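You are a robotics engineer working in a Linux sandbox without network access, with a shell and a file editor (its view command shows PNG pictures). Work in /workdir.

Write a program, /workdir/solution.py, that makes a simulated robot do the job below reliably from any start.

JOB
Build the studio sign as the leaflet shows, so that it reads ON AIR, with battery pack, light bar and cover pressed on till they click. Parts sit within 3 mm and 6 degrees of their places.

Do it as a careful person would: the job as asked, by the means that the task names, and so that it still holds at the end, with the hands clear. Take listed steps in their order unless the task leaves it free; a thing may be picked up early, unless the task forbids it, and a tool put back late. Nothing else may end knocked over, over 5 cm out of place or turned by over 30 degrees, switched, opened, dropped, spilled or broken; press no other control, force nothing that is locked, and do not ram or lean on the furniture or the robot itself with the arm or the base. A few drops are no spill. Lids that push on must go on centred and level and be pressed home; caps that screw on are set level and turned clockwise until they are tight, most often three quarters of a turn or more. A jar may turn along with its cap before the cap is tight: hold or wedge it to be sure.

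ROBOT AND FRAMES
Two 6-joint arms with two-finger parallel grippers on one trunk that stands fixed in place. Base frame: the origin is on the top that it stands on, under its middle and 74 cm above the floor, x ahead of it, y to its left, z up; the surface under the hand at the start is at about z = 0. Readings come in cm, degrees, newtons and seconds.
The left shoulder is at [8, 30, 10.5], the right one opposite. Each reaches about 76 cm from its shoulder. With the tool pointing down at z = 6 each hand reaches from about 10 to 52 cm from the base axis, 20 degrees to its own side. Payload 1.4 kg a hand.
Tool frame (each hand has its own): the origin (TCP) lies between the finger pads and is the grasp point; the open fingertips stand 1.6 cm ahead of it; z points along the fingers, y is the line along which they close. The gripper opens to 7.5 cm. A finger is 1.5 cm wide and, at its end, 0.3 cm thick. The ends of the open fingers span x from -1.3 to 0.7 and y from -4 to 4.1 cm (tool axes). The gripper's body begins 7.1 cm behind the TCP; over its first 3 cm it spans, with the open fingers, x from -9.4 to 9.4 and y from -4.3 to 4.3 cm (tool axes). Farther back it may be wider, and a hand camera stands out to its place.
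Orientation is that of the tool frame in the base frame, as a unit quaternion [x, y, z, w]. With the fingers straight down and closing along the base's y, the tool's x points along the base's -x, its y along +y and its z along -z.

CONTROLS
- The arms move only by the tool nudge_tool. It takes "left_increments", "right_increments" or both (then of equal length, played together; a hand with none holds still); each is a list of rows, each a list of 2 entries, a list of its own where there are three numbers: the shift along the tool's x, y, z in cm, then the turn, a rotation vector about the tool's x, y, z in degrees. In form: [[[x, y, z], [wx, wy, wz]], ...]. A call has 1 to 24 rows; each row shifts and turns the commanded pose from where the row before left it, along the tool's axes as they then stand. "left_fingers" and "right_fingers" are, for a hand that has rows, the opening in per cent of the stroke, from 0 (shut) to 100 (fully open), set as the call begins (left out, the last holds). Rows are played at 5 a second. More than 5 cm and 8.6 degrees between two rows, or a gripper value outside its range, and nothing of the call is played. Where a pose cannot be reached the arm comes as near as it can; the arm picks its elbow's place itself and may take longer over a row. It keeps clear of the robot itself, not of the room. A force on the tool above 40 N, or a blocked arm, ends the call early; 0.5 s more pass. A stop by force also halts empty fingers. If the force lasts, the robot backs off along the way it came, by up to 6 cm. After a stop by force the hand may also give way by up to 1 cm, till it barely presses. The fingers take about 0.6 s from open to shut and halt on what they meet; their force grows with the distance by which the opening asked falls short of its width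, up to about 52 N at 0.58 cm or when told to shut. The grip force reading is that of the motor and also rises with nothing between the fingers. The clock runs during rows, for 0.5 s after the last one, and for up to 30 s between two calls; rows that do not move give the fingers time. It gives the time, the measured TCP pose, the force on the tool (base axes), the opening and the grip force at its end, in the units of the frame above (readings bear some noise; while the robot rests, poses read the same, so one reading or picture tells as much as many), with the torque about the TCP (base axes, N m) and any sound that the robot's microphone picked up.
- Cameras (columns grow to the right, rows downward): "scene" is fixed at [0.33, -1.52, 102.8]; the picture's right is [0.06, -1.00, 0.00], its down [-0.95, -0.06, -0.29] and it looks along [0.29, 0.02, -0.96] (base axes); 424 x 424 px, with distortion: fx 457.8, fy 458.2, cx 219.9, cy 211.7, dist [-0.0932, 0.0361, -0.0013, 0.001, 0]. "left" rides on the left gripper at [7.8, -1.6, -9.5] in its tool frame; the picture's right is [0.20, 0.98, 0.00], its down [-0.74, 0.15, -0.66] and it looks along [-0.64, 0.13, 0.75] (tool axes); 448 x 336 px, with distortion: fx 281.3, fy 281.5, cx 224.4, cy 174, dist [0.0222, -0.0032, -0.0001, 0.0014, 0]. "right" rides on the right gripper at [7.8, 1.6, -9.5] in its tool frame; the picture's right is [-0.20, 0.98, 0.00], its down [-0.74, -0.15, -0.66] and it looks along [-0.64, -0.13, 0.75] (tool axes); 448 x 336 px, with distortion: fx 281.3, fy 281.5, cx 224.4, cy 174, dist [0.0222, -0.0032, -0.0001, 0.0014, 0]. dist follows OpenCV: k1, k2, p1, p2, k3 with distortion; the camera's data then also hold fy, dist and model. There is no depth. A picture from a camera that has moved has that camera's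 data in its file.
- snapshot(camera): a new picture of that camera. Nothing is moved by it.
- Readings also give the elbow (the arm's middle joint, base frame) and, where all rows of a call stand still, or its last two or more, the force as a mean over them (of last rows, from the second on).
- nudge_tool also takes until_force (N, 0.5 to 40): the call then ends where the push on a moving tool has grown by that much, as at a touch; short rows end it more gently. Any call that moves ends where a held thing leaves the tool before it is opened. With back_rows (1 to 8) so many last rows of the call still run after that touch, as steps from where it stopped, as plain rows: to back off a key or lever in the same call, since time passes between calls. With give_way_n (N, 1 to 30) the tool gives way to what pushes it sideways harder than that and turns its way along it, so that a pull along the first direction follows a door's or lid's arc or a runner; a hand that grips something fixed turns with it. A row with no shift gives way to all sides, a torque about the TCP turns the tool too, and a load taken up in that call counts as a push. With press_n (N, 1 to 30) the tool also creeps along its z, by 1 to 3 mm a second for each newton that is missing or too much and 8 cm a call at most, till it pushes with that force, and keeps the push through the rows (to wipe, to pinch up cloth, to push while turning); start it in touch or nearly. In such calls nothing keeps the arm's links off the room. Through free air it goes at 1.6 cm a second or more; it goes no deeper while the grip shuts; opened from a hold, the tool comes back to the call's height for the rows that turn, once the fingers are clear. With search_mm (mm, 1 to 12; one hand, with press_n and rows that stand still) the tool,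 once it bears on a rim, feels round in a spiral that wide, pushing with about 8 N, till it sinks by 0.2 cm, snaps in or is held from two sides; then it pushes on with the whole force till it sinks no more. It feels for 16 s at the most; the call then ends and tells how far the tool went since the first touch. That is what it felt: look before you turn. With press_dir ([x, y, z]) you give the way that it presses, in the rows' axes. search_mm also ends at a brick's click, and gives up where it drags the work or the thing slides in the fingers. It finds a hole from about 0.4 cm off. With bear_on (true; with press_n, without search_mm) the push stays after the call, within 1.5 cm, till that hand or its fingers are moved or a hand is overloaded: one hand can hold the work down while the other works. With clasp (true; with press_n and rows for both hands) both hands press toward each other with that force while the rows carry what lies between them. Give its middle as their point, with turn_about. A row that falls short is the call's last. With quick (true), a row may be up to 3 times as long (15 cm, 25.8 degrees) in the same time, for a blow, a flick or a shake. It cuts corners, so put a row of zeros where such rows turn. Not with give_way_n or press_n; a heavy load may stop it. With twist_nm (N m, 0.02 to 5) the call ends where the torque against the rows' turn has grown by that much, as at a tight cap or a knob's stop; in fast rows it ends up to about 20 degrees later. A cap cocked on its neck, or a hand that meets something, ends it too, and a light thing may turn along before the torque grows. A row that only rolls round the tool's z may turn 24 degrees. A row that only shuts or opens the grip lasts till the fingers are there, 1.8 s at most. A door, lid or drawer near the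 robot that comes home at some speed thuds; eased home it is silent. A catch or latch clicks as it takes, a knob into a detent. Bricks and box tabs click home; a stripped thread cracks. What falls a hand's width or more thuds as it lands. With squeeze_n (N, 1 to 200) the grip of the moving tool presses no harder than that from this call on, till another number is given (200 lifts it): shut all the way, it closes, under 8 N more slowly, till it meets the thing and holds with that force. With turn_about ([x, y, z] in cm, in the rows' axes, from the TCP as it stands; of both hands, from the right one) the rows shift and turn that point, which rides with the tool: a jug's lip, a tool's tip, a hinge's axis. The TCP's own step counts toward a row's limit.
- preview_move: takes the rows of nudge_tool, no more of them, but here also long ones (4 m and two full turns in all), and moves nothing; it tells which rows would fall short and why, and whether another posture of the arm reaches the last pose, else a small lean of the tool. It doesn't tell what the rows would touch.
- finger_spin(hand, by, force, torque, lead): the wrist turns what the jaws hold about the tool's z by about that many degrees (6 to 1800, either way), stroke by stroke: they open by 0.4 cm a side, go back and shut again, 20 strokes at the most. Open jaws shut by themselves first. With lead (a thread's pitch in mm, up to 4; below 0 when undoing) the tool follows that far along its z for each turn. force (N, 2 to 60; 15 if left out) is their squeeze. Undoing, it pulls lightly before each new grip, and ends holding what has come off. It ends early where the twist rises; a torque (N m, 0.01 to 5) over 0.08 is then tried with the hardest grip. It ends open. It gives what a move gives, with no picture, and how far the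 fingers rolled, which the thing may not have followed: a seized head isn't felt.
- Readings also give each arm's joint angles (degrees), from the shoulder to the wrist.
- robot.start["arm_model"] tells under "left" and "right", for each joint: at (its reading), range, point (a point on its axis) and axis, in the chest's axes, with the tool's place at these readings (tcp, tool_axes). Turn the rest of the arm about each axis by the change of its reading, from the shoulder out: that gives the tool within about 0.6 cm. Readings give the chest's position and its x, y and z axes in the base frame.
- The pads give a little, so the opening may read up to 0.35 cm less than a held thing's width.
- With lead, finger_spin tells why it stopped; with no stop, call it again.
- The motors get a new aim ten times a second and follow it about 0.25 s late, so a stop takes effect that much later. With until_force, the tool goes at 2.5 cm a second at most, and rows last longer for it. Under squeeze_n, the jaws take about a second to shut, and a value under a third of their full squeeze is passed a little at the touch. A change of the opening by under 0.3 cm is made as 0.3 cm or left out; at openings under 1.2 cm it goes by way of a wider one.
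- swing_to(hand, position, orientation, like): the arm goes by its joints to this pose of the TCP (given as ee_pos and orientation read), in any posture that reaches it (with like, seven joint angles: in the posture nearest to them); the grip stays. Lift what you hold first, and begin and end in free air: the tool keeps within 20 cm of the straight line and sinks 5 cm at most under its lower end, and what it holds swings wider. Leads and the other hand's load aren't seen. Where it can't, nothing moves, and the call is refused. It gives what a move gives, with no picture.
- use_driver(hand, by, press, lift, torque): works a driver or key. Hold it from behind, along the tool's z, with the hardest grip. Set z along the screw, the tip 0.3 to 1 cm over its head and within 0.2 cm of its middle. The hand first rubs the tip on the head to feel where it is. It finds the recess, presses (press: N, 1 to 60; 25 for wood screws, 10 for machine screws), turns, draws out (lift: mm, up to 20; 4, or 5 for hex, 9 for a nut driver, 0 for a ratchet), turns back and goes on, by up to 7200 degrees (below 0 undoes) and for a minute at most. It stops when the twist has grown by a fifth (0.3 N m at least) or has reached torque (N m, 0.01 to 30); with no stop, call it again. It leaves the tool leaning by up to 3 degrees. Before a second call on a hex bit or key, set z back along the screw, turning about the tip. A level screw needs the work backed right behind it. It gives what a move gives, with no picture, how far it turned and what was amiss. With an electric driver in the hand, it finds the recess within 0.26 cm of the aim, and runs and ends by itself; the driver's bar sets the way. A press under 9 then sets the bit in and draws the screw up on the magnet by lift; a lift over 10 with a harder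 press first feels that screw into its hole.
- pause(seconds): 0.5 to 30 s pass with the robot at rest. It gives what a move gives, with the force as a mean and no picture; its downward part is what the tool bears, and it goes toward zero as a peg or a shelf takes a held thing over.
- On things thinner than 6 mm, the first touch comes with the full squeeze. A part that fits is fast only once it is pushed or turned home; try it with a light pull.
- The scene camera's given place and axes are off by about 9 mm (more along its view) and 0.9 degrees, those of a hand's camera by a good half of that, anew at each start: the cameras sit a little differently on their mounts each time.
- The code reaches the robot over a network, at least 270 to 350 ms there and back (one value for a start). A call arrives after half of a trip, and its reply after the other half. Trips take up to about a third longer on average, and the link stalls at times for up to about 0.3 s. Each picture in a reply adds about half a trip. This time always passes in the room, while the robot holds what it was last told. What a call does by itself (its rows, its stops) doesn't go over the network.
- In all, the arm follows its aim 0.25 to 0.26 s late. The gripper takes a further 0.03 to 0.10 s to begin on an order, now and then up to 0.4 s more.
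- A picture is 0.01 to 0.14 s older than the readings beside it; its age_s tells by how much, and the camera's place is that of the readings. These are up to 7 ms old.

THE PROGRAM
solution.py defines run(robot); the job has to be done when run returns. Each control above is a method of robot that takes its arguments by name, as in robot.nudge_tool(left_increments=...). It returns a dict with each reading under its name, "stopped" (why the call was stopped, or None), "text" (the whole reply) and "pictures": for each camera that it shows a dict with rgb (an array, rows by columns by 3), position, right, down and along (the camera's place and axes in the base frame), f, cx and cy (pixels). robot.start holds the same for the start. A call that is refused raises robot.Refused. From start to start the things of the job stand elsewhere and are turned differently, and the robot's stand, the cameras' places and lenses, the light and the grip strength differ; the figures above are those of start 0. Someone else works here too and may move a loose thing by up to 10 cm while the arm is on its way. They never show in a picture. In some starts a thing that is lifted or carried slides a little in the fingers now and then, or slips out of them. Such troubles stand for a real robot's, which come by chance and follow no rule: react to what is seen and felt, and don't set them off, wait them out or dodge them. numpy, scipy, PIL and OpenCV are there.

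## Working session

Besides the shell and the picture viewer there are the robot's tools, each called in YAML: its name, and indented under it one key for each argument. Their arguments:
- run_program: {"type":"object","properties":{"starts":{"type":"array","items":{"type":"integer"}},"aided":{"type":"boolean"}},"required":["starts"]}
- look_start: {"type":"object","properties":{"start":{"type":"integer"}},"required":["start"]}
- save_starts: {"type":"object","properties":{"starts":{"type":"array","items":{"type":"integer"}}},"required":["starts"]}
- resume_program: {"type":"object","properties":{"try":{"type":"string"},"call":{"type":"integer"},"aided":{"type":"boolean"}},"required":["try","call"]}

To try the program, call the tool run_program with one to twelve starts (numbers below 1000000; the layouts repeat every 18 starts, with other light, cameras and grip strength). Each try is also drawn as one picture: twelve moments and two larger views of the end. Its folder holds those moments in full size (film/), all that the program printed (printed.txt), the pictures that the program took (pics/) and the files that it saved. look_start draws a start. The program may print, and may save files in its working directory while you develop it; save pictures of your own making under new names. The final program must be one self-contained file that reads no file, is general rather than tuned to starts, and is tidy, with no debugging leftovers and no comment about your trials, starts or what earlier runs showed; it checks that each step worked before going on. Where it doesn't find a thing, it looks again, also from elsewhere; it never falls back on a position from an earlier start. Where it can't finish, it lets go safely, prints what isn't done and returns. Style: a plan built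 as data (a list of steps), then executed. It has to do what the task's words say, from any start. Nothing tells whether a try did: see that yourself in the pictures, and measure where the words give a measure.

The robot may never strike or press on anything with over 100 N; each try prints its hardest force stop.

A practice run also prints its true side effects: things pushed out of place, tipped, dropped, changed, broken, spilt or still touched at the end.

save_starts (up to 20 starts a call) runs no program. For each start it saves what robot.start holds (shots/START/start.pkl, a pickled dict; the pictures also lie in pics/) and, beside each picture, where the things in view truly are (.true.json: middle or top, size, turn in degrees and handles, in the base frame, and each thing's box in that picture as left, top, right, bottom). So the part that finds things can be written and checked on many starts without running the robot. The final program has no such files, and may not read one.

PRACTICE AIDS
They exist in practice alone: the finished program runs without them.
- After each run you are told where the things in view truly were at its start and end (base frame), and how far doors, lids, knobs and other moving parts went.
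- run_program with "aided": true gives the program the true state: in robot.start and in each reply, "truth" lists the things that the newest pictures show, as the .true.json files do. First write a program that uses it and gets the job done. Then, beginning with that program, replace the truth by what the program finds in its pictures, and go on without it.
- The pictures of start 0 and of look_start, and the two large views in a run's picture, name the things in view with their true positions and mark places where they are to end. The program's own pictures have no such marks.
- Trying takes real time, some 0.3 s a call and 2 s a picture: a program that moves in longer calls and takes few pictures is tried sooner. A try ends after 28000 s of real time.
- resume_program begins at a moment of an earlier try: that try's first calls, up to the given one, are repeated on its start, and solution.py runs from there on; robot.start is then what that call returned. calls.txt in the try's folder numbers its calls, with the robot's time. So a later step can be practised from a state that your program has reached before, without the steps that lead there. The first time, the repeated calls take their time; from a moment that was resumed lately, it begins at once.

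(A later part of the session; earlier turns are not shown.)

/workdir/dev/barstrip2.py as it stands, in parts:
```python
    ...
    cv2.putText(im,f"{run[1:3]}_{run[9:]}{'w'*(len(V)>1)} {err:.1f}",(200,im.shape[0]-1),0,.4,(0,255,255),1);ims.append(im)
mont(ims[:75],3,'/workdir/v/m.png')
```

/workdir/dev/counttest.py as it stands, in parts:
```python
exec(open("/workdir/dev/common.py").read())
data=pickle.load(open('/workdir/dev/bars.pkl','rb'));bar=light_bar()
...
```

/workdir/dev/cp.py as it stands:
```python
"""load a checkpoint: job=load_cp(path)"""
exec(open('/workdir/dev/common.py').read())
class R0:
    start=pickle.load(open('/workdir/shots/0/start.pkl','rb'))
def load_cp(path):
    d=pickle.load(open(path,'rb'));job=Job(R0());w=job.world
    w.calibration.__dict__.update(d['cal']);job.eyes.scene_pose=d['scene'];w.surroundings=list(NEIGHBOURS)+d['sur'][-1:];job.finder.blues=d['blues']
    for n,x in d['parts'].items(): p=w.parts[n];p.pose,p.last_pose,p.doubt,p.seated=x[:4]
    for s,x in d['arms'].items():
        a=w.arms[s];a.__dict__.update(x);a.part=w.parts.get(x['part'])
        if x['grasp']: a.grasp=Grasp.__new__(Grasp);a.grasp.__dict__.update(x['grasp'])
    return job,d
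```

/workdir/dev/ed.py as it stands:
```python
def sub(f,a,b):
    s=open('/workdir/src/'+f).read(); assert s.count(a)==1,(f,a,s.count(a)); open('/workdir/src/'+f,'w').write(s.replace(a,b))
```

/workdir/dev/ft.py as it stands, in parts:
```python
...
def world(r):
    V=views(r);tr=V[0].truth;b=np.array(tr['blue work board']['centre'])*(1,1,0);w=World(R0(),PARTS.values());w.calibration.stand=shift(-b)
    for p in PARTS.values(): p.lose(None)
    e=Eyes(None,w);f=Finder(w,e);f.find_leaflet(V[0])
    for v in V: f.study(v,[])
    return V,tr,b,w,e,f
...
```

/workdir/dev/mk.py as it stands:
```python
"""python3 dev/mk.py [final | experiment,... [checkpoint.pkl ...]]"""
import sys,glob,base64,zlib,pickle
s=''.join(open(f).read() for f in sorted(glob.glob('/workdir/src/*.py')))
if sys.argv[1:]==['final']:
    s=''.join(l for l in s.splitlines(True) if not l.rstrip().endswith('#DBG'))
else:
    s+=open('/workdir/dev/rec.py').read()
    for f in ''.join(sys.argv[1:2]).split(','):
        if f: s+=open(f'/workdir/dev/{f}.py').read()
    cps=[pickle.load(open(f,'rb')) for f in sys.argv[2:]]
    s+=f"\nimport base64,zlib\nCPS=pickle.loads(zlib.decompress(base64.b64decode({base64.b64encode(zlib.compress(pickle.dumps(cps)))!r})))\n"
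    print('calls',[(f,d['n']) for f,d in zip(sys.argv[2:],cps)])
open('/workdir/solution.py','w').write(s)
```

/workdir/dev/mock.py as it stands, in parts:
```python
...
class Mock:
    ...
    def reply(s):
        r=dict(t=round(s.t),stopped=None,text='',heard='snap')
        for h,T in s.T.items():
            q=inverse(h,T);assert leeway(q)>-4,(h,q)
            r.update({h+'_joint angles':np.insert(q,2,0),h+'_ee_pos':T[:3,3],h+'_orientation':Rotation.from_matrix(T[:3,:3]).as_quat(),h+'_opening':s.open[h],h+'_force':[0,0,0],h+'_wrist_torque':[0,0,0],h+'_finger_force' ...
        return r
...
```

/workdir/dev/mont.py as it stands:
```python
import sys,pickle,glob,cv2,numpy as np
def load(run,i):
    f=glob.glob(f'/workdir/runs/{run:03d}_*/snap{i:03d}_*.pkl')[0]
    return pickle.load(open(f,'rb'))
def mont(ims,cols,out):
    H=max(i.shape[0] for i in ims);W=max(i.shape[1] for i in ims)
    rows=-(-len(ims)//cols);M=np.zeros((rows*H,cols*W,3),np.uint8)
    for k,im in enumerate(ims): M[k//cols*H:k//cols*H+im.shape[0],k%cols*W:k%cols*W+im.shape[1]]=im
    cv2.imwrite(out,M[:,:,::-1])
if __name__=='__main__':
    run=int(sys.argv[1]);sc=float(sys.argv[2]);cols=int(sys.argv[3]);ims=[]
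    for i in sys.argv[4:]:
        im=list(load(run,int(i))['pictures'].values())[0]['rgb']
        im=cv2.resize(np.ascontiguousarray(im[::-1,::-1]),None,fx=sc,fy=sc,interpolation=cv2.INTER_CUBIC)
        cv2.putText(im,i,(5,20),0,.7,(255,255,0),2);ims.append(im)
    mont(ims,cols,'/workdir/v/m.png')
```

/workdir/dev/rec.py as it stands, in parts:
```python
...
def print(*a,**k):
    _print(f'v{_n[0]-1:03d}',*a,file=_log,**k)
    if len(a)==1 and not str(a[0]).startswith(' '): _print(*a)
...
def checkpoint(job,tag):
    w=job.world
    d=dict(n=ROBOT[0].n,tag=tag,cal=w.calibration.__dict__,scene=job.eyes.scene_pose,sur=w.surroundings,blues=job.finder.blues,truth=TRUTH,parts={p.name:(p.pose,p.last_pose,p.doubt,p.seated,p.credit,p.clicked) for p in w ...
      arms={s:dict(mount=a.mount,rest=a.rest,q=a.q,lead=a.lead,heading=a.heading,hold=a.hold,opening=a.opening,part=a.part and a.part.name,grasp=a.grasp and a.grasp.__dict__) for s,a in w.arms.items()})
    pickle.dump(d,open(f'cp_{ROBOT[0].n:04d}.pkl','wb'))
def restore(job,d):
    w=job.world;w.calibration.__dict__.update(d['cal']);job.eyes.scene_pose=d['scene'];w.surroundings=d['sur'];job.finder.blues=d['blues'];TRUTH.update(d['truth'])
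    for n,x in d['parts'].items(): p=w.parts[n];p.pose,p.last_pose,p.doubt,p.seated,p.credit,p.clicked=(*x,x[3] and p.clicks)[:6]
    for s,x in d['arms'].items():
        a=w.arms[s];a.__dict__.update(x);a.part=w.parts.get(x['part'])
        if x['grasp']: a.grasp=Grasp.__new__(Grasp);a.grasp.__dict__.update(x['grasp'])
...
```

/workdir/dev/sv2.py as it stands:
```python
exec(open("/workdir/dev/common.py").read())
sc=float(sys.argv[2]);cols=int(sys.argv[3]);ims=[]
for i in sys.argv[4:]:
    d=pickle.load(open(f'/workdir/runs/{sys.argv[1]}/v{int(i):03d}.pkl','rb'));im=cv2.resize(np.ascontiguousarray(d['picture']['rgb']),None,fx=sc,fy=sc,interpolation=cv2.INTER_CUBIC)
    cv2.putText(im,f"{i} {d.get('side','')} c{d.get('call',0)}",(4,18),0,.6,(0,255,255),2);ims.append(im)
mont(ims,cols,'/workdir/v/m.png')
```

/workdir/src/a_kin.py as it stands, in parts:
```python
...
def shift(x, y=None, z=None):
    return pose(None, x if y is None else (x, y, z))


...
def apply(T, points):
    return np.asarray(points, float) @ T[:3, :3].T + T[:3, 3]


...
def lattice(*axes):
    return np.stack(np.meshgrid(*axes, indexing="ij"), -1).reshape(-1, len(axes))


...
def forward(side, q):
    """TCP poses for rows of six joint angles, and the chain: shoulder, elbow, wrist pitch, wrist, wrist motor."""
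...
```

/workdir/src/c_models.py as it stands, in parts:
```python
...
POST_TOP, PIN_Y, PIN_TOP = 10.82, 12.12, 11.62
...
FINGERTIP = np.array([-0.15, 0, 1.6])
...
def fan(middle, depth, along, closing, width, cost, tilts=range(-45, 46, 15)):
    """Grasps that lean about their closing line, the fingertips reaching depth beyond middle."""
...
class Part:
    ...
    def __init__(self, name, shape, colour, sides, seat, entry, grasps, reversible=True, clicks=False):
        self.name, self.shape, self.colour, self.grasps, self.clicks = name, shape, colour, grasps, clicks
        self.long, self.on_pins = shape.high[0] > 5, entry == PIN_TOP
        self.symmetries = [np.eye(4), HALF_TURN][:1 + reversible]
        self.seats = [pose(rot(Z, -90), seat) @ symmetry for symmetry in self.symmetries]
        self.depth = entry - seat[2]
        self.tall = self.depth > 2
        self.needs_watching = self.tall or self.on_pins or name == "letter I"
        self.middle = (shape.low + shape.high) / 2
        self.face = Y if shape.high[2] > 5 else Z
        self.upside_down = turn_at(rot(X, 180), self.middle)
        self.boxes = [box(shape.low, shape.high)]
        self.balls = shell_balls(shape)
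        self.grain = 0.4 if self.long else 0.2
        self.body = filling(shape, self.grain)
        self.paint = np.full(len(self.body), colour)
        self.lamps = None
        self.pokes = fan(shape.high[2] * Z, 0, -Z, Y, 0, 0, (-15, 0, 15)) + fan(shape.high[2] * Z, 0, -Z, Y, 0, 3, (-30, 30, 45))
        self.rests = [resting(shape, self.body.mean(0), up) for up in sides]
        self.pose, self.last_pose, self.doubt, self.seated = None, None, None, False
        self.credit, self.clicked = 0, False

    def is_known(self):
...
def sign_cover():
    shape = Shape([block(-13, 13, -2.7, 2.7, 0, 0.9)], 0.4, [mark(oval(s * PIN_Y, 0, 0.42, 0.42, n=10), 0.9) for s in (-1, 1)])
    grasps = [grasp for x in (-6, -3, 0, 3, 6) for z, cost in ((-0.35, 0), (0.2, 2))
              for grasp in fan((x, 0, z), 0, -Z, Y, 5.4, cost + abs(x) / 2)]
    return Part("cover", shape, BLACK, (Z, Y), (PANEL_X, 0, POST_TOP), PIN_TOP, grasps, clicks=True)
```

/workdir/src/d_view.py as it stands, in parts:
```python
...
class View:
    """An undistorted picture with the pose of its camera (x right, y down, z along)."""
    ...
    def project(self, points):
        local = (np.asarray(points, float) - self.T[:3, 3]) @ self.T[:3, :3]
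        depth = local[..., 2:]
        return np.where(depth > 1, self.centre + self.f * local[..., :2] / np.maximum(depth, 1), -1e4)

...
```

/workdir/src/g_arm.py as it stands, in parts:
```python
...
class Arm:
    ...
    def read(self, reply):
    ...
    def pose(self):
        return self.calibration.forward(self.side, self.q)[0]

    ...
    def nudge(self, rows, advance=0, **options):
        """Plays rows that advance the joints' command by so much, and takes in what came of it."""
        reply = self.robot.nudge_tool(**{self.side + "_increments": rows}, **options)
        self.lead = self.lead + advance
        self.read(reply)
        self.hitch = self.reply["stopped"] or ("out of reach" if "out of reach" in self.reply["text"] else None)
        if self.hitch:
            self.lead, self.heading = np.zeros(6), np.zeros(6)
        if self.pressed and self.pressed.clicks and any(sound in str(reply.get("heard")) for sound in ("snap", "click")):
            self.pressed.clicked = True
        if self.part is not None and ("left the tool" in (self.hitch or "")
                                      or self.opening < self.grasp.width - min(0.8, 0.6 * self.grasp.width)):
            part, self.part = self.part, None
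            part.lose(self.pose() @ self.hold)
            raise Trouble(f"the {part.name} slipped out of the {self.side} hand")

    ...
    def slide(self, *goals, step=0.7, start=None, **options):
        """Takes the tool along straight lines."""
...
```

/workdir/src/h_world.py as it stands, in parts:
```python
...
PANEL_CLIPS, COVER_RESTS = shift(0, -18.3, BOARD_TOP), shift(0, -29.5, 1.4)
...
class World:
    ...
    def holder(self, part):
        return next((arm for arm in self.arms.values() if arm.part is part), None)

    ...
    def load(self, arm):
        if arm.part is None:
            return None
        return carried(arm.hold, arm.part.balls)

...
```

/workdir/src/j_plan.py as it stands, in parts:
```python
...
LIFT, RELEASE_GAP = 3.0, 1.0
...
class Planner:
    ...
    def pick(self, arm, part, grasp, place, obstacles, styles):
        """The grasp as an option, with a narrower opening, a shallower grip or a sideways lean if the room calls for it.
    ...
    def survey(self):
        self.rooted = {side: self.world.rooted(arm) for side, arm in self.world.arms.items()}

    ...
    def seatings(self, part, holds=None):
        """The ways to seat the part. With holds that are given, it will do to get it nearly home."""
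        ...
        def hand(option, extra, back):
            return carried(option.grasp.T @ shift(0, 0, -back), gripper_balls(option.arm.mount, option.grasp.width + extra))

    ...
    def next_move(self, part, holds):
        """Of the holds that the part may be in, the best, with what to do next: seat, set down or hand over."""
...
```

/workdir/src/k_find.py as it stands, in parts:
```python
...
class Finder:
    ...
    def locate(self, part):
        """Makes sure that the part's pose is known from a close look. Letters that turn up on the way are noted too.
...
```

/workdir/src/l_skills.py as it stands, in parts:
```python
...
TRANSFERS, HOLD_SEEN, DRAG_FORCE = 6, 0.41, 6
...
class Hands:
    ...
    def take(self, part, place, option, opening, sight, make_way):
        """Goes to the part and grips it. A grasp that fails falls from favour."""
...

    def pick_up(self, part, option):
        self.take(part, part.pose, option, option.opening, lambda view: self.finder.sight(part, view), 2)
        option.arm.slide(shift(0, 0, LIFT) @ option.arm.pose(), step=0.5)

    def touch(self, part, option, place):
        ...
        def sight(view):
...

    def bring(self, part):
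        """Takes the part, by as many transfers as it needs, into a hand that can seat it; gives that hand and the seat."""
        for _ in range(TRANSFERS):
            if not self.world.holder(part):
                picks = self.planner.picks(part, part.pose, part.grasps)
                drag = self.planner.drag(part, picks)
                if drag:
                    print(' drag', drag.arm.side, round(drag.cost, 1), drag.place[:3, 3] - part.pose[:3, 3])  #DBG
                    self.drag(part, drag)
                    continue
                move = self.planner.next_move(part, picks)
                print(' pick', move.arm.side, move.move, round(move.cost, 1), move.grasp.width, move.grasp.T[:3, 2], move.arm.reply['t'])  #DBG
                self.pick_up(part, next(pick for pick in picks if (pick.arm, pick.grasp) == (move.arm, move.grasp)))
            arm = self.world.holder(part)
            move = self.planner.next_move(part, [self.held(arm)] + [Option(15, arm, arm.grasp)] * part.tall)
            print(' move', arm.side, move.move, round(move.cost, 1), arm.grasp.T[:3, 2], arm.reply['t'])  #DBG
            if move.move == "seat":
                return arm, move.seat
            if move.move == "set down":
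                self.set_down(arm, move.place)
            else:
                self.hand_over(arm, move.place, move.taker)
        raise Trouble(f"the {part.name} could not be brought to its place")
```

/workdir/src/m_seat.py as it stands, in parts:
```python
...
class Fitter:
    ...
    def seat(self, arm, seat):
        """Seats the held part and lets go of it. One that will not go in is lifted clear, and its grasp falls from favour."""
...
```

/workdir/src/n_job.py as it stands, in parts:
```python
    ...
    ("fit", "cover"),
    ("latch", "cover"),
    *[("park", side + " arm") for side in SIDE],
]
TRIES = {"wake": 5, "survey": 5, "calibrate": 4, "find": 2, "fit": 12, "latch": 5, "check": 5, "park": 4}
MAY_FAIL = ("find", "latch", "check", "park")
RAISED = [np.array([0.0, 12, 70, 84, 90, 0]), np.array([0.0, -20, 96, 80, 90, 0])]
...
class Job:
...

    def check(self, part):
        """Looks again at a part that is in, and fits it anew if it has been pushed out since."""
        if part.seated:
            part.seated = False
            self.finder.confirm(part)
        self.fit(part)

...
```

```bash
cd /workdir && export OMP_NUM_THREADS=1 && grep -n "cover" runs/051_start344/log.txt | grep -E "inspect|confirm" | head -4 | cut -c1-120; cat > /tmp/a.py <<'E'
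exec(open('/workdir/dev/common.py').read())
import glob
cov=sign_cover()
def crops(run,idx,T=None):
    d=pickle.load(open(f'/workdir/runs/{run}/v{idx:03d}.pkl','rb'));v=View(d['picture'],d.get('side','scene'));v.T=d['T']
    return d,v
out=[]
def add(run,idx,T):
    d,v=crops(run,idx)
    row=[]
    for s in (-1,1):
        g=lattice(s*PIN_Y+np.linspace(-2,2,200),np.linspace(-3.2,3.2,320),[0.9]);px=v.project(apply(T,g)).reshape(200,320,2).astype(np.float32)
        im=cv2.remap(np.asarray(d['picture']['rgb']).astype(np.uint8),px[...,0],px[...,1],cv2.INTER_CUBIC)
        row.append(np.clip(im.astype(float)*2.2,0,255).astype(np.uint8))
    im=np.vstack(row);cv2.putText(im,f'{run} {idx}',(3,14),0,0.45,(0,255,255),1);out.append(im)
def nextpose(run,idx):
    return pickle.load(open(f'/workdir/runs/{run}/v{idx+1:03d}.pkl','rb'))['parts']['cover']
for run,idx in [('051_start344',97),('051_start344',104),('052_start344',19),('052_start344',15)]: add(run,idx,nextpose(run,idx))
for run in ['051_start344','051_start343','051_start345','051_start346']:
    L=[l for l in open(f'/workdir/runs/{run}/log.txt') if 'found cover' in l];idx=int(L[0][1:4]);add(run,idx,nextpose(run,idx))
cv2.imwrite('/workdir/v/m.png',np.vstack([np.hstack(out[:4]),np.hstack(out[4:])])[...,::-1])
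E
python3 /tmp/a.py
```

```text
32:v017    inspect right 0.97 [  0.   -29.5    1.85] | cover up[0.01 0.   1.  ] m62.9 e0.94 c0.98 s1.00 | cover up[0.   
247:v097    inspect right 0.72 [-17.11   0.2    0.45] | cover up[-0.02 -0.01  1.  ] m72.3 e0.96 c0.98 s1.00 | cover up[0
256:v102    inspect left 0.82 [-17.33  -0.23   0.22] | cover up[-0.    0.01  1.  ] m66.6 e0.92 c0.98 s1.00 | cover up[-0
260:v104    inspect left 0.85 [-17.21  -2.5    0.41] | cover up[-0.  0.  1.] m71.7 e0.95 c0.98 s1.00 | cover up[ 0. -0. 
```

View /workdir/v/m.png

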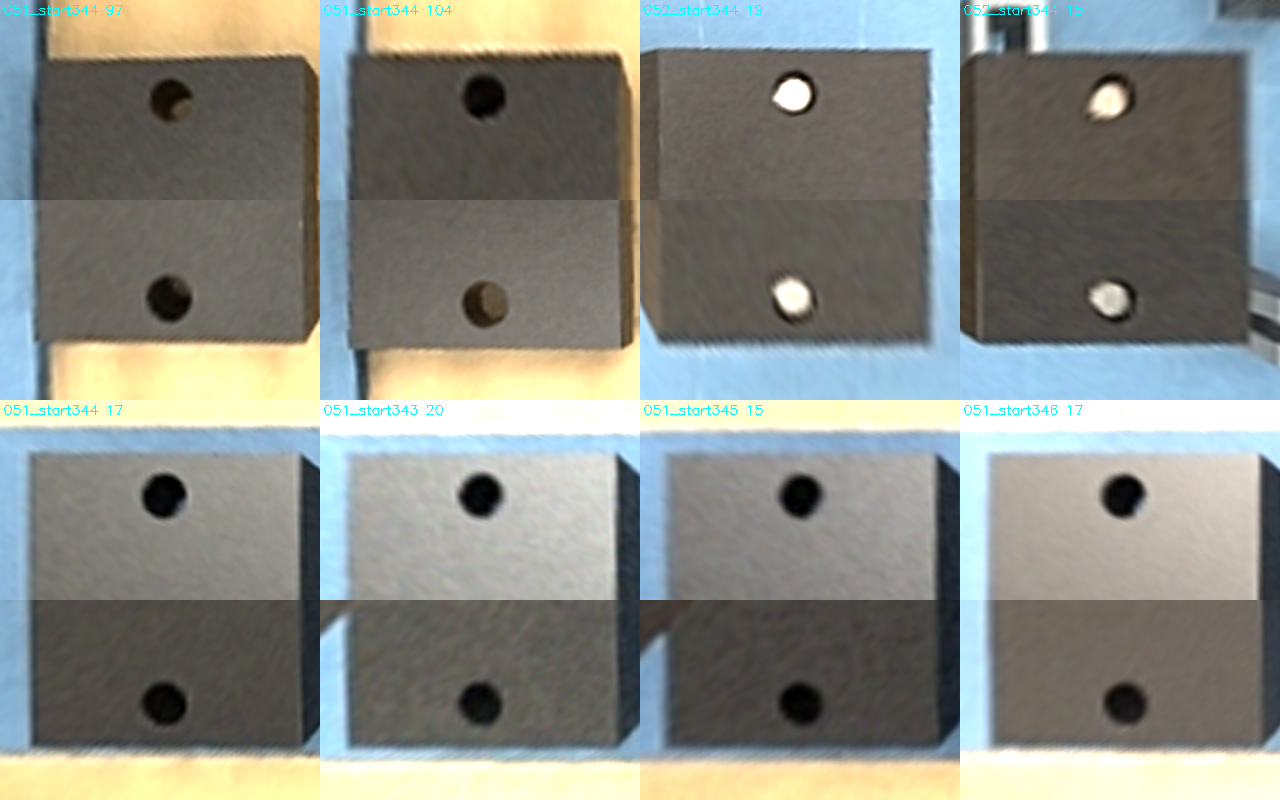

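```bash
cd /workdir && export OMP_NUM_THREADS=1 OPENBLAS_NUM_THREADS=1 && cat > /tmp/e.py <<'E'
exec(open('/workdir/dev/ed.py').read())
sub('c_models.py','''    grasps = [grasp for x in (-6, -3, 0, 3, 6) for z, cost in ((-0.35, 0), (0.2, 2))
              for grasp in fan((x, 0, z), 0, -Z, Y, 5.4, cost + abs(x) / 2)]''','''    grasps = [grasp for x in (-6, -3, 0, 3, 6) for along in (-Z, Z) for reach, cost in ((0.8, 0), (0.25, 2))
              for grasp in fan((x, 0, 0.45) + reach * along, 0, along, Y, 5.4, cost + abs(x) / 2)]''')
sub('l_skills.py','''    def bring(self, part):
        """Takes the part, by as many transfers as it needs, into a hand that can seat it; gives that hand and the seat."""
        for _ in range(TRANSFERS):
            if not self.world.holder(part):
                picks = self.planner.picks(part, part.pose, part.grasps)
                drag = self.planner.drag(part, picks)
                if drag:
                    print(' drag', drag.arm.side, round(drag.cost, 1), drag.place[:3, 3] - part.pose[:3, 3])  #DBG
                    self.drag(part, drag)
                    continue
                move = self.planner.next_move(part, picks)
                print(' pick', move.arm.side, move.move, round(move.cost, 1), move.grasp.width, move.grasp.T[:3, 2], move.arm.reply['t'])  #DBG
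                self.pick_up(part, next(pick for pick in picks if (pick.arm, pick.grasp) == (move.arm, move.grasp)))
            arm = self.world.holder(part)
''','''    def bring(self, part):
        """Takes the part, by as many transfers as it needs, into a hand that can seat it; gives that hand and the seat."""
        for _ in range(TRANSFERS):
            arm = self.world.holder(part) or self.pick_up(part)
''')
sub('l_skills.py','''    def pick_up(self, part, option):
        self.take(part, part.pose, option, option.opening, lambda view: self.finder.sight(part, view), 2)
        option.arm.slide(shift(0, 0, LIFT) @ option.arm.pose(), step=0.5)
''','''    def pick_up(self, part):
        """Lifts the part with the hand and the grasp that best suit its way to its seat; gives that hand."""
        picks = self.planner.picks(part, part.pose, part.grasps)
        drag = self.planner.drag(part, picks)
        if drag:
            print(' drag', drag.arm.side, round(drag.cost, 1), drag.place[:3, 3] - part.pose[:3, 3])  #DBG
            self.drag(part, drag)
            picks = self.planner.picks(part, part.pose, part.grasps)
        move = self.planner.next_move(part, picks)
        print(' pick', move.arm.side, move.move, round(move.cost, 1), move.grasp.width, move.grasp.T[:3, 2], move.arm.reply['t'])  #DBG
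        option = next(pick for pick in picks if (pick.arm, pick.grasp) == (move.arm, move.grasp))
        self.take(part, part.pose, option, option.opening, lambda view: self.finder.sight(part, view), 2)
        option.arm.slide(shift(0, 0, LIFT) @ option.arm.pose(), step=0.5)
        return option.arm
''')
sub('n_job.py','''    ("latch", "cover"),
''','''    ("latch", "cover"),
    ("turn_over", "cover"),
    ("fit", "cover"),
    ("latch", "cover"),
''')
sub('n_job.py','''"latch": 5, "check": 5, "park": 4}''','''"latch": 4, "check": 5, "turn_over": 5, "park": 4}''')
sub('n_job.py','''    def check(self, part):''','''    def turn_over(self, part):
        """Takes a part off again that has had a fall and will not click: it is upside down, though it looks the same."""
        if part.has_fallen and not (part.clicked or self.world.holder(part)):
            part.seated = False
            self.finder.locate(part)
            part.pose = min((part.pose, part.pose @ part.upside_down), key=lambda T: T[2, 2])
            self.hands.pick_up(part)

    def check(self, part):''')
sub('c_models.py','''        self.credit, self.clicked = 0, False
''','''        self.credit, self.clicked, self.has_fallen = 0, False, False
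''')
sub('g_arm.py','''            part, self.part = self.part, None
''','''            part, self.part, self.part.has_fallen = self.part, None, True
'''.replace("part, self.part, self.part.has_fallen = self.part, None, True","part, self.part = self.part, None\n            part.has_fallen = True"))
E
python3 /tmp/e.py && sed -i "s/(p.pose,p.last_pose,p.doubt,p.seated,p.credit,p.clicked) for p/(p.pose,p.last_pose,p.doubt,p.seated,p.credit,p.clicked,p.has_fallen) for p/; s/p.pose,p.last_pose,p.doubt,p.seated,p.credit,p.clicked=(\*x,x\[3\] and p.clicks)\[:6\]/p.pose,p.last_pose,p.doubt,p.seated,p.credit,p.clicked,p.has_fallen=(*x,x[1] is not None)[:7]/" dev/rec.py && grep -n "has_fallen" dev/rec.py | cut -c1-80 && ls runs/052_start344 | grep cp_ && grep -n "pick_up" dev/*.py | cut -c1-150; python3 dev/mk.py && cat > /tmp/a.py <<'E'
exec(open('/workdir/dev/cp.py').read())
import time
np.set_printoptions(precision=2,suppress=True,linewidth=200)
for f in ['052_start344/cp_0447.pkl','051_start344/cp_0412.pkl']+[max(__import__('glob').glob(f'/workdir/runs/051_start{n}/cp_*'))[14:] for n in (341,346,348,349)]:
    try: job,d=load_cp('/workdir/runs/'+f)
    except Exception as e: print(e);continue
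    w=job.world;p=w.parts['cover']
    for a in w.arms.values(): a.part=None
    p.pose=p.seats[0]@p.upside_down
    t=time.time();picks=job.planner.picks(p,p.pose,p.grasps);o=job.planner.next_move(p,picks);print(f,len(picks),'%.1f'%(time.time()-t),o.move,o.cost,o.arm.side,o.grasp.T[:3,2:].T.ravel(),o.taker.grasp.T[:3,2:].T.ravel() if o.move=='hand over' else '')
E
python3 /tmp/a.py
```

```text
46:    d=dict(n=ROBOT[0].n,tag=tag,cal=w.calibration.__dict__,scene=job.eyes.sce
51:    for n,x in d['parts'].items(): p=w.parts[n];p.pose,p.last_pose,p.doubt,p.
cp_0385.pkl
cp_0402.pkl
cp_0448.pkl
cp_0469.pkl
cp_0489.pkl
cp_0510.pkl
calls []
[Errno 2] No such file or directory: '/workdir/runs/052_start344/cp_0447.pkl'
051_start344/cp_0412.pkl 70 2.4 hand over 15.054366477890245 right [-0.5   0.    0.87  6.67  0.   -0.51] [-0.5   0.   -0.87  0.93  0.    1.26]
051_start341/cp_0426.pkl 73 2.5 hand over 14.90637074557128 right [-0.26  0.    0.97  3.56  0.   -0.41] [ 0.71  0.   -0.71 -1.24  0.    1.1 ]
051_start346/cp_0392.pkl 77 2.1 hand over 16.175391571363026 left [ 0.71  0.    0.71 -4.24  0.   -0.2 ] [-0.26  0.   -0.97  0.56  0.    1.31]
051_start348/cp_0465.pkl 24 0.9 hand over 18.036964712737493 left [ 0.71  0.    0.71 -4.24  0.   -0.2 ] [ 0.    0.   -1.    0.15  0.    1.25]
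051_start349/cp_0502.pkl 70 2.0 hand over 15.296301708710882 right [-0.5   0.    0.87  3.67  0.   -0.51] [-0.5   0.   -0.87  0.93  0.    1.26]
```

```bash
cd /workdir && export OMP_NUM_THREADS=1 OPENBLAS_NUM_THREADS=1 && cat > /tmp/e.py <<'E'
exec(open('/workdir/dev/ed.py').read())
sub('c_models.py','''        self.credit, self.clicked, self.has_fallen = 0, False, False
''','''        self.credit, self.clicked = 0, False
''')
sub('g_arm.py','''            part.has_fallen = True
''','')
sub('n_job.py','''        """Takes a part off again that has had a fall and will not click: it is upside down, though it looks the same."""
        if part.has_fallen and not (part.clicked or self.world.holder(part)):''','''        """Takes off a part that has gone astray and will not click since: it is upside down, though it looks the same."""
        if part.last_pose is not None and not (part.clicked or self.world.holder(part)):''')
E
python3 /tmp/e.py && sed -i "s/,p.clicked,p.has_fallen) for p/,p.clicked) for p/; s/p.clicked,p.has_fallen=(\*x,x\[1\] is not None)\[:7\]/p.clicked=x[:6]/" dev/rec.py && grep -c has_fallen dev/rec.py src/*.py; python3 dev/mk.py "" runs/051_start344/cp_0412.pkl
```

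```text
dev/rec.py:0
src/a_kin.py:0
src/b_shapes.py:0
src/c_models.py:0
src/d_view.py:0
src/e_hand.py:0
src/f_space.py:0
src/g_arm.py:0
src/h_world.py:0
src/i_eyes.py:0
src/j_plan.py:0
src/k_find.py:0
src/l_skills.py:0
src/m_seat.py:0
src/n_job.py:0
calls [('runs/051_start344/cp_0412.pkl', 412)]
```

resume_program:
  try: "runs/051_start344"
  call: 412
  aided: true

```text
start 344: the program ran to its end; ended at 1103 s after 121 calls; force stops 0; side effects: sign cover is still touched; picture: runs/053_start344/film.png
truly, at the start (base frame, cm): o-shaped letter middle [29.3, 12.8, 3.5], turned 90.0 degrees; n-shaped letter middle [35.5, 18.0, 3.5], turned -90.0 degrees; a-shaped letter middle [39.9, 23.9, 3.5], turned 177.0 degrees; i-shaped letter middle [39.0, 37.7, 1.4], turned -88.0 degrees; r-shaped letter middle [31.4, 26.5, 3.5], turned 41.0 degrees; red panel middle [35.5, -22.3, 4.9], turned 0.0 degrees; light bar middle [42.3, 4.9, 1.3], turned 63.0 degrees; battery pack middle [34.9, -27.1, 2.0], turned 91.0 degrees; sign cover middle [35.5, -33.5, 1.9], turned 0.0 degrees; field recorder middle [48.0, 38.5, 3.1], turned -90.0 degrees; purple t-shirt middle [36.3, -51.2, 4.4], its own corners (two of the hem, then the upper outer ends) [[35.5, -41.8, 0.3], [38.1, -52.2, 0.2], [23.4, -43.1, 1.2], [42.2, -44.3, 0.1]], the middle of its top edge [33.1, -62.2, 0.5], 12% lying open; blue lead middle [33.4, 49.5, 0.3]; headphone amp middle [48.0, 51.5, 3.7], turned -90.0 degrees; purple lead middle [25.5, 49.5, 0.3]; blue work board middle [35.5, -4.0, 1.3], turned -90.0 degrees; sign plinth middle [29.1, -4.0, 6.1], turned -90.0 degrees
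truly, at the end (base frame, cm): o-shaped letter middle [25.4, 4.7, 5.1], turned 90.0 degrees; n-shaped letter middle [25.4, 0.9, 5.1], turned -90.0 degrees; a-shaped letter middle [25.5, -6.0, 4.6], turned 83.0 degrees; i-shaped letter middle [25.7, -9.4, 5.4], turned 89.0 degrees; r-shaped letter middle [25.4, -12.7, 5.1], turned -90.0 degrees; red panel middle [27.3, -4.1, 6.5], turned 90.0 degrees; sign cover middle [27.1, -4.8, 17.3], turned 90.0 degrees; sign plinth middle [29.2, -4.0, 6.1], turned -90.0 degrees; blue work board middle [35.5, -4.0, 1.3], turned -90.0 degrees; purple lead middle [25.5, 49.5, 0.3]; blue lead middle [33.4, 49.5, 0.3]; studio sign leaflet middle [61.7, 3.5, 13.3], turned -89.0 degrees; field recorder middle [48.0, 38.5, 3.1], turned -90.0 degrees
fit cover: there is no room to put the cover down
fit cover: there is no room to put the cover down
fit cover: there is no room to put the cover down
fit cover: there is no room to put the cover down
fit cover: there is no room to put the cover down
fit cover: there is no room to put the cover down
fit cover: there is no room to put the cover down
fit cover: there is no room to put the cover down
fit cover: there is no room to put the cover down
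fit cover: there is no room to put the cover down
fit cover: there is no room to put the cover down
fit cover: there is no room to put the cover down
Not done: the cover is not in place
```

```bash
cd /workdir; grep -vE "rub |press |hover|touch" runs/053_start344/log.txt | cut -c1-200 | head -70
```

```text
v-01 == fit cover call 412 t 865.1 cpu 1
v000  drag left 7.8 [-2.5  0.   0. ]
v001   drag on [-16.89  -1.77   0.49] [1.4, 1.0, 6.5]
v001   dragged [-18.83  -1.85   0.48] [-19.51  -2.49   1.07] [6.0, -4.6, 1.9]
v002    inspect left 0.71 [-19.71  -2.49   0.41] | cover up[0. 1. 0.] m1.7 e0.17 c0.36 s0.75 | cover up[-0.  1. -0.] m1.7 e0.17 c0.36 s0.75 f0.48
v003    inspect right 0.81 [-17.32  -4.89   2.7 ] | cover up[0.09 0.07 0.99] m19.6 e0.44 c0.97 s0.69 | cover up[ 0.01 -0.12  0.99] m18.8 e0.39 c0.93 s0.73 f0.75
v004    inspect left 0.63 [-20.15  -5.48   1.06] | cover up[0. 1. 0.] m-0.9 e0.21 c0.19 s0.54 | cover up[-0.  1. -0.] m-1.2 e0.21 c0.19 s0.54 f0.82
v005    inspect right 0.50 [-20.15  -5.48   1.06] | cover up[ 0. -0.  1.] m33.4 e0.33 c0.98 s0.86 | cover up[0.09 0.02 1.  ] m32.7 e0.46 c0.83 s0.89 f0.96
v005   found cover credit 0.34 truth[-0.85 -3.52  3.74] y21 t19
v007    inspect left 0.56 [-19.86 -10.27   0.45] | cover up[-0.09 -0.11  0.99] m31.9 e0.54 c0.95 s0.83 | cover up[-0.06 -0.14  0.99] m30.2 e0.53 c0.94 s0.85 f0.67
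v008    inspect right 0.79 [-20.23 -11.15   1.38] | cover up[-0.03  1.   -0.06] m3.5 e0.36 c0.26 s0.86 | cover up[ 0.  1. -0.] m2.3 e0.17 c0.45 s0.90 f0.67
v009    inspect right 0.62 [-20.23 -11.15   1.38] | cover up[ 0.04 -0.04  1.  ] m36.7 e0.56 c0.90 s0.90 | cover up[ 0. -0.  1.] m19.7 e0.13 c0.87 s0.87 f0.97
v009   found cover credit 1.00 truth[-0.32 -0.44  4.11] y21 t19
v009  pick right seat 4.4 5.4 [-0.26  0.   -0.97] 973.4
v010    sight 0.59 | cover up[ 0.   -0.04  1.  ] m23.9 e0.52 c1.00 s0.43 [-0.04  0.14  0.39  0.4  -1.95  0.92] truth[-0.28 -0.57  2.9 ] y21 t19
v011    sight 0.60 | cover up[ 0.   -0.04  1.  ] m21.0 e0.48 c0.96 s0.39 [ 0.01 -0.03 -0.   -0.02 -0.   -0.41] truth[-0.29 -0.54  2.9 ] y21 t19
v011   closed 5.4 5.13 [-0.11 -0.07  0.05  0.08 -0.16  0.08]
v011  move right seat 2.1 [-0.26  0.   -0.97] 991.6
v011   seat at call 460
v013   narrow 0.29 wide 0.33 0.25
v013   hold 0.66 0.70 fit 0.33 [-0.  0.  0.  0.  0.  0.] truth[ 0.06 -0.68  2.99] y90 t19
v015   narrow 0.28 wide 0.33 0.25
v015   hold 0.65 0.70 fit 0.33 [-0.  0.  0.  0.  0.  0.] truth[ 0.06 -0.67  3.01] y90 t19
v015 fit cover: there is no room to put the cover down
v015 == fit cover call 466 t None cpu 18
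v015  move right seat 2.1 [-0.26  0.   -0.97] 998.2
v015   seat at call 466
v017   hold 0.94 0.71 fit 0.35 [-0.  0.  0.  0.  0.  0.] truth[ 0.04 -0.68  2.9 ] y89 t20
v019   hold 0.95 0.70 fit 0.35 [-0.  0.  0.  0.  0.  0.] truth[ 0.02 -0.68  2.99] y89 t21
v019 fit cover: there is no room to put the cover down
v019 == fit cover call 472 t None cpu 22
v019  move right seat 2.1 [-0.26  0.   -0.97] 1009.2
v019   seat at call 472
v021   hold 0.94 0.71 fit 0.36 [-0.  0.  0.  0.  0.  0.] truth[ 0.08 -0.73  2.91] y89 t20
v023   hold 0.95 0.69 fit 0.35 [-0.  0.  0.  0.  0.  0.] truth[ 0.09 -0.72  2.92] y89 t20
v023 fit cover: there is no room to put the cover down
v023 == fit cover call 478 t None cpu 25
v023  move right seat 2.1 [-0.26  0.   -0.97] 1017.4
v023   seat at call 478
v025   hold 0.95 0.70 fit 0.35 [-0.  0.  0.  0.  0.  0.] truth[ 0.02 -0.7   3.  ] y90 t20
v027   hold 0.94 0.70 fit 0.35 [-0.  0.  0.  0.  0.  0.] truth[ 0.02 -0.71  2.97] y90 t20
v027 fit cover: there is no room to put the cover down
v027 == fit cover call 484 t None cpu 29
v027  move right seat 2.1 [-0.26  0.   -0.97] 1025.9
v027   seat at call 484
v029   hold 0.95 0.70 fit 0.29 [-0.  0.  0.  0.  0.  0.] truth[ 0.04 -0.7   2.93] y90 t21
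v031   hold 0.94 0.70 fit 0.36 [-0.  0.  0.  0.  0.  0.] truth[ 0.12 -0.72  2.91] y90 t21
v031 fit cover: there is no room to put the cover down
v031 == fit cover call 490 t None cpu 32
v031  move right seat 2.1 [-0.26  0.   -0.97] 1034.1
v031   seat at call 490
v033   hold 0.94 0.71 fit 0.35 [-0.  0.  0.  0.  0.  0.] truth[ 0.03 -0.69  2.89] y90 t21
v035   hold 0.95 0.70 fit 0.35 [-0.  0.  0.  0.  0.  0.] truth[ 0.03 -0.68  2.91] y90 t21
v035 fit cover: there is no room to put the cover down
v035 == fit cover call 496 t None cpu 36
v035  move right seat 2.1 [-0.26  0.   -0.97] 1042.6
v035   seat at call 496
v037   hold 0.95 0.70 fit 0.35 [-0.  0.  0.  0.  0.  0.] truth[ 0.06 -0.68  2.96] y90 t21
v039   hold 0.95 0.70 fit 0.34 [-0.  0.  0.  0.  0.  0.] truth[ 0.06 -0.7   2.95] y90 t21
v039 fit cover: there is no room to put the cover down
v039 == fit cover call 502 t None cpu 39
v039  move right seat 2.1 [-0.26  0.   -0.97] 1050.4
v039   seat at call 502
v041   hold 0.93 0.69 fit 0.36 [-0.  0.  0.  0.  0.  0.] truth[ 0.07 -0.66  2.89] y89 t21
v043   hold 0.93 0.69 fit 0.35 [-0.  0.  0.  0.  0.  0.] truth[ 0.08 -0.65  2.9 ] y89 t21
v043 fit cover: there is no room to put the cover down
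v043 == fit cover call 508 t None cpu 43
v043  move right seat 2.1 [-0.26  0.   -0.97] 1058.8
v043   seat at call 508
v045   hold 0.94 0.70 fit 0.34 [-0.  0.  0.  0.  0.  0.] truth[ 0.08 -0.66  2.93] y90 t20
```

```bash
cd /workdir && export OMP_NUM_THREADS=1 && python3 dev/sv2.py 053_start344 0.95 3 0 1 2 3 4 5 6 9 13; sed -n 413,432p runs/053_start344/calls.txt | tr '\n' ';'; grep -E "^v00[0-3] +!" runs/053_start344/log.txt | cut -c1-200;  cat > /tmp/a.py <<'E'
exec(open('/workdir/dev/cp.py').read())
job,d=load_cp('/workdir/runs/051_start344/cp_0412.pkl');w=job.world
np.set_printoptions(precision=2,suppress=True,linewidth=200)
for l in open('/workdir/runs/053_start344/moves.txt'):
    m=eval(l)
    if m[0]<=430:
        s=m[1];A=w.calibration.forward(s,np.array(m[5]))[0];B=w.calibration.forward(s,np.array(m[6]))[0]
        print(m[0],s,m[2],'goal tip',apply(A,FINGERTIP),'got',apply(B,FINGERTIP),'y',B[:3,1],'z',B[:3,2],'F',m[-2])
for i in range(0,8):
    t=pickle.load(open(f'/workdir/runs/053_start344/v{i:03d}.pkl','rb'));print(i,t['call'],[(k[:6],t['truth'][k]['centre'],t['truth'][k]['yaw'],t['truth'][k]['tilt'],t['truth'][k]['n']) for k in ('sign cover','a-shaped letter')])
E
python3 /tmp/a.py
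```

```text
413 865.7 s snapshot;414 869.7 s nudge_tool;415 872.7 s nudge_tool;416 874.7 s nudge_tool;417 875.0 s snapshot;418 878.0 s nudge_tool;419 879.2 s nudge_tool;420 880.4 s nudge_tool;421 882.0 s nudge_tool;422 883.1 s nudge_tool;423 885.9 s nudge_tool;424 887.1 s nudge_tool;425 889.3 s nudge_tool;426 892.5 s nudge_tool;427 893.8 s nudge_tool;428 894.1 s snapshot;429 899.1 s nudge_tool;430 902.7 s nudge_tool;431 907.3 s nudge_tool;432 911.7 s nudge_tool;415 left 10 goal tip [-18.03  -0.64   6.85] got [-18.31  -1.18   7.39] y [ 0.87  0.49 -0.02] z [ 0.16 -0.32 -0.93] F [1.1, 0.4, 3.5]
416 left 5 goal tip [-17.59  -1.38   4.39] got [-17.72  -1.08   4.56] y [0.87 0.49 0.  ] z [ 0.17 -0.29 -0.94] F [-2.1, 0.1, 4.6]
418 left 9 goal tip [-17.15  -2.22   2.03] got [-17.52  -1.98   2.86] y [ 0.87  0.5  -0.01] z [ 0.16 -0.3  -0.94] F [-1.9, 3.4, 9.2]
419 left 1 goal tip [-17.15  -2.2    2.02] got [-17.06  -2.93   1.45] y [ 0.86  0.5  -0.02] z [ 0.16 -0.31 -0.94] F [-0.8, 1.1, 4.2]
420 left 1 goal tip [-17.15  -2.19   2.02] got [-17.11  -2.11   1.4 ] y [ 0.86  0.51 -0.02] z [ 0.15 -0.29 -0.94] F [0.8, -6.4, -0.2]
421 left 3 goal tip [-16.98  -2.5    0.88] got [-16.7   -2.16   1.03] y [0.86 0.5  0.01] z [ 0.18 -0.29 -0.94] F [0.8, 2.5, 2.4]
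422 left 1 goal tip [-16.98  -2.49   1.07] got [-16.86  -1.77   0.49] y [0.86 0.5  0.01] z [ 0.17 -0.27 -0.95] F [1.4, 1.0, 6.5]
423 left 9 goal tip [-19.48  -2.49   1.07] got [-18.79  -1.85   0.48] y [0.86 0.51 0.03] z [ 0.19 -0.27 -0.94] F [6.0, -4.6, 1.9]
425 left 6 goal tip [-18.67  -1.83   4.48] got [-18.59  -2.03   4.57] y [0.86 0.51 0.03] z [ 0.2  -0.28 -0.94] F [1.7, 0.1, -3.5]
426 left 10 goal tip [-18.09   1.88  12.77] got [-18.07   2.02  12.74] y [ 0.22  0.92 -0.33] z [-0.17 -0.3  -0.94] F [-1.3, -1.2, -3.0]
430 left 28 goal tip [-25.54  55.89  21.06] got [-25.69  55.65  21.02] y [-0.97  0.26  0.02] z [ 0.07  0.37 -0.93] F [2.9, 1.5, 2.6]
0 413 [('sign c', [13.5, -9.1, 4.5], 2.0, 18, 413), ('a-shap', [25.4, -5.9, 5.0], 91.0, 59, 413)]
1 417 [('sign c', [13.4, -8.9, 5.1], 2.0, 27, 417), ('a-shap', [25.4, -5.9, 5.0], 91.0, 60, 417)]
2 428 [('sign c', [14.5, -13.0, 4.8], 21.0, 19, 428), ('a-shap', [25.5, -6.0, 4.6], 81.0, 74, 428)]
3 433 [('sign c', [14.5, -13.0, 4.8], 21.0, 19, 433), ('a-shap', [25.5, -6.0, 4.6], 81.0, 74, 433)]
4 438 [('sign c', [14.5, -13.0, 4.8], 21.0, 19, 438), ('a-shap', [25.5, -6.0, 4.6], 82.0, 74, 438)]
5 440 [('sign c', [14.5, -13.0, 4.8], 21.0, 19, 440), ('a-shap', [25.5, -6.0, 4.6], 82.0, 74, 440)]
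6 441 [('sign c', [14.5, -13.0, 4.8], 21.0, 19, 441), ('a-shap', [25.5, -6.0, 4.6], 82.0, 74, 441)]
7 444 [('sign c', [14.5, -13.0, 4.8], 21.0, 19, 444), ('a-shap', [25.5, -6.0, 4.6], 82.0, 74, 444)]
```

View /workdir/v/m.png

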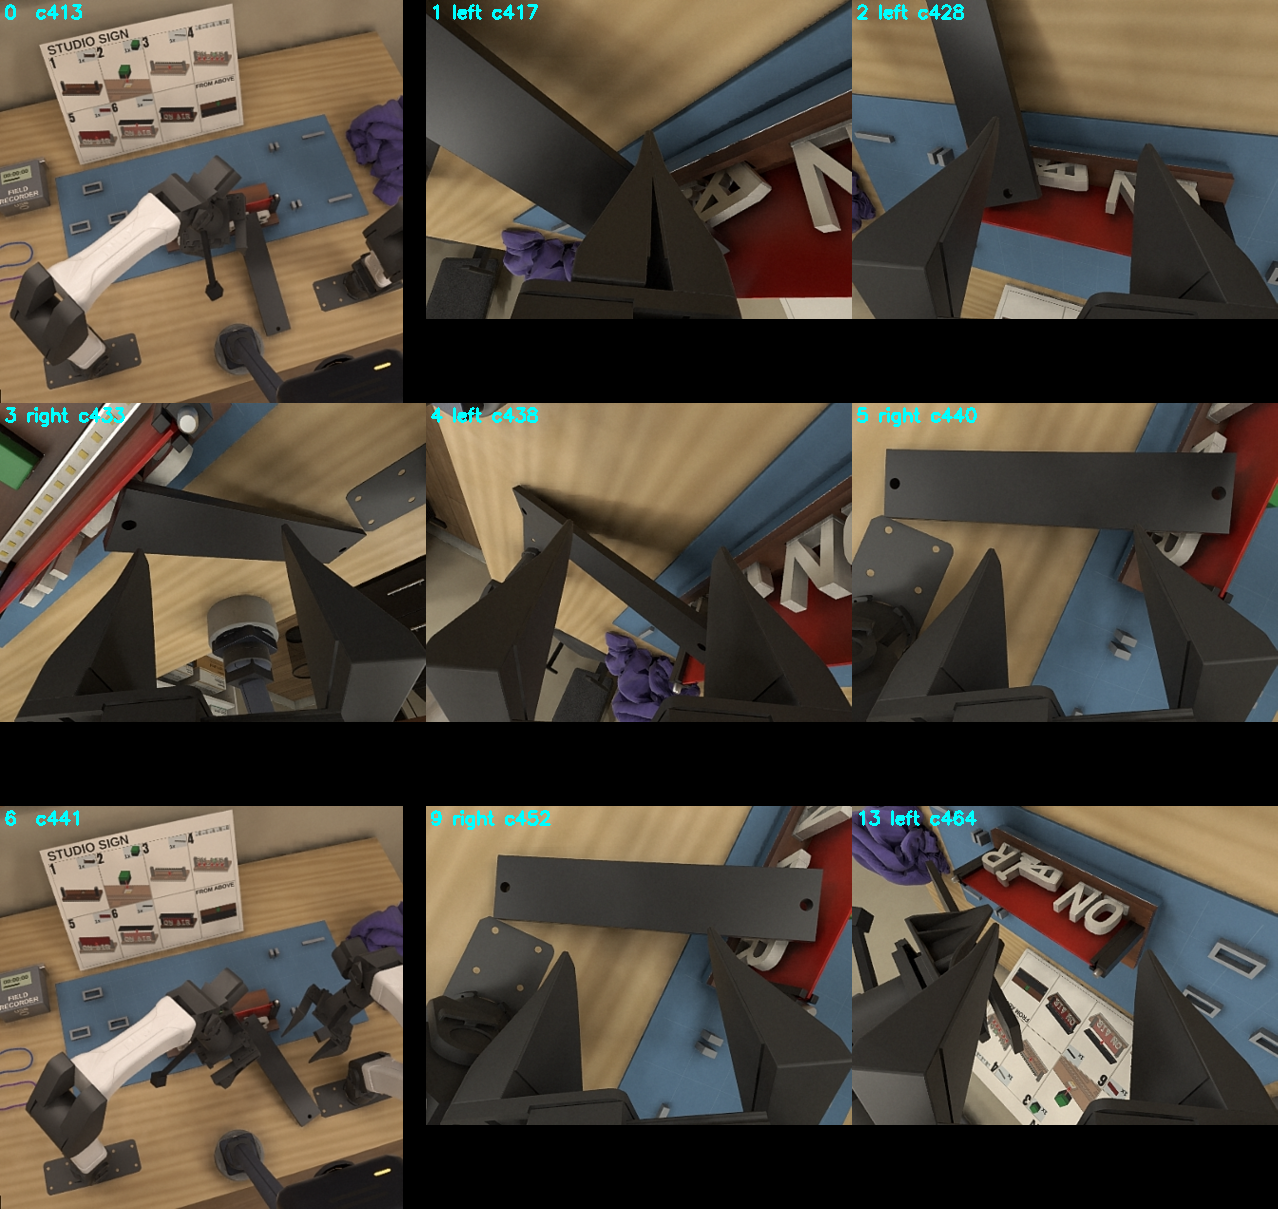

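```bash
cd /workdir && export OMP_NUM_THREADS=1 OPENBLAS_NUM_THREADS=1 && cat > /tmp/a.py <<'E'
exec(open('/workdir/dev/cp.py').read())
import time
np.set_printoptions(precision=2,suppress=True,linewidth=200)
for f in ['051_start344/cp_0375.pkl','051_start348/cp_0465.pkl']:
    job,d=load_cp('/workdir/runs/'+f);w=job.world
    for a in w.arms.values(): a.part=None
    w.parts['cover'].pose=COVER_RESTS
    job.planner.survey()
    for n in 'ONAIR':
        p=w.parts['letter '+n];s=sorted(job.planner.seatings(p),key=lambda o:o.cost)
        print(f,n,len(s),[(round(o.cost,1),o.arm.side[0],o.grasp.width,o.grasp.T[:3,2]) for o in s[:2]])
E
python3 /tmp/a.py; cat dev/sv2.py | head -30
```

```text
051_start344/cp_0375.pkl O 0 []
051_start344/cp_0375.pkl N 0 []
051_start344/cp_0375.pkl A 0 []
051_start344/cp_0375.pkl I 2 [(np.float64(9.8), 'r', 2.15, array([ 0.  , -0.87, -0.5 ])), (np.float64(9.8), 'r', 2.15, array([ 0.  ,  0.87, -0.5 ]))]
051_start344/cp_0375.pkl R 0 []
051_start348/cp_0465.pkl O 0 []
051_start348/cp_0465.pkl N 0 []
051_start348/cp_0465.pkl A 0 []
051_start348/cp_0465.pkl I 0 []
051_start348/cp_0465.pkl R 0 []
exec(open("/workdir/dev/common.py").read())
sc=float(sys.argv[2]);cols=int(sys.argv[3]);ims=[]
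for i in sys.argv[4:]:
    d=pickle.load(open(f'/workdir/runs/{sys.argv[1]}/v{int(i):03d}.pkl','rb'));im=cv2.resize(np.ascontiguousarray(d['picture']['rgb']),None,fx=sc,fy=sc,interpolation=cv2.INTER_CUBIC)
    cv2.putText(im,f"{i} {d.get('side','')} c{d.get('call',0)}",(4,18),0,.6,(0,255,255),2);ims.append(im)
mont(ims,cols,'/workdir/v/m.png')
```

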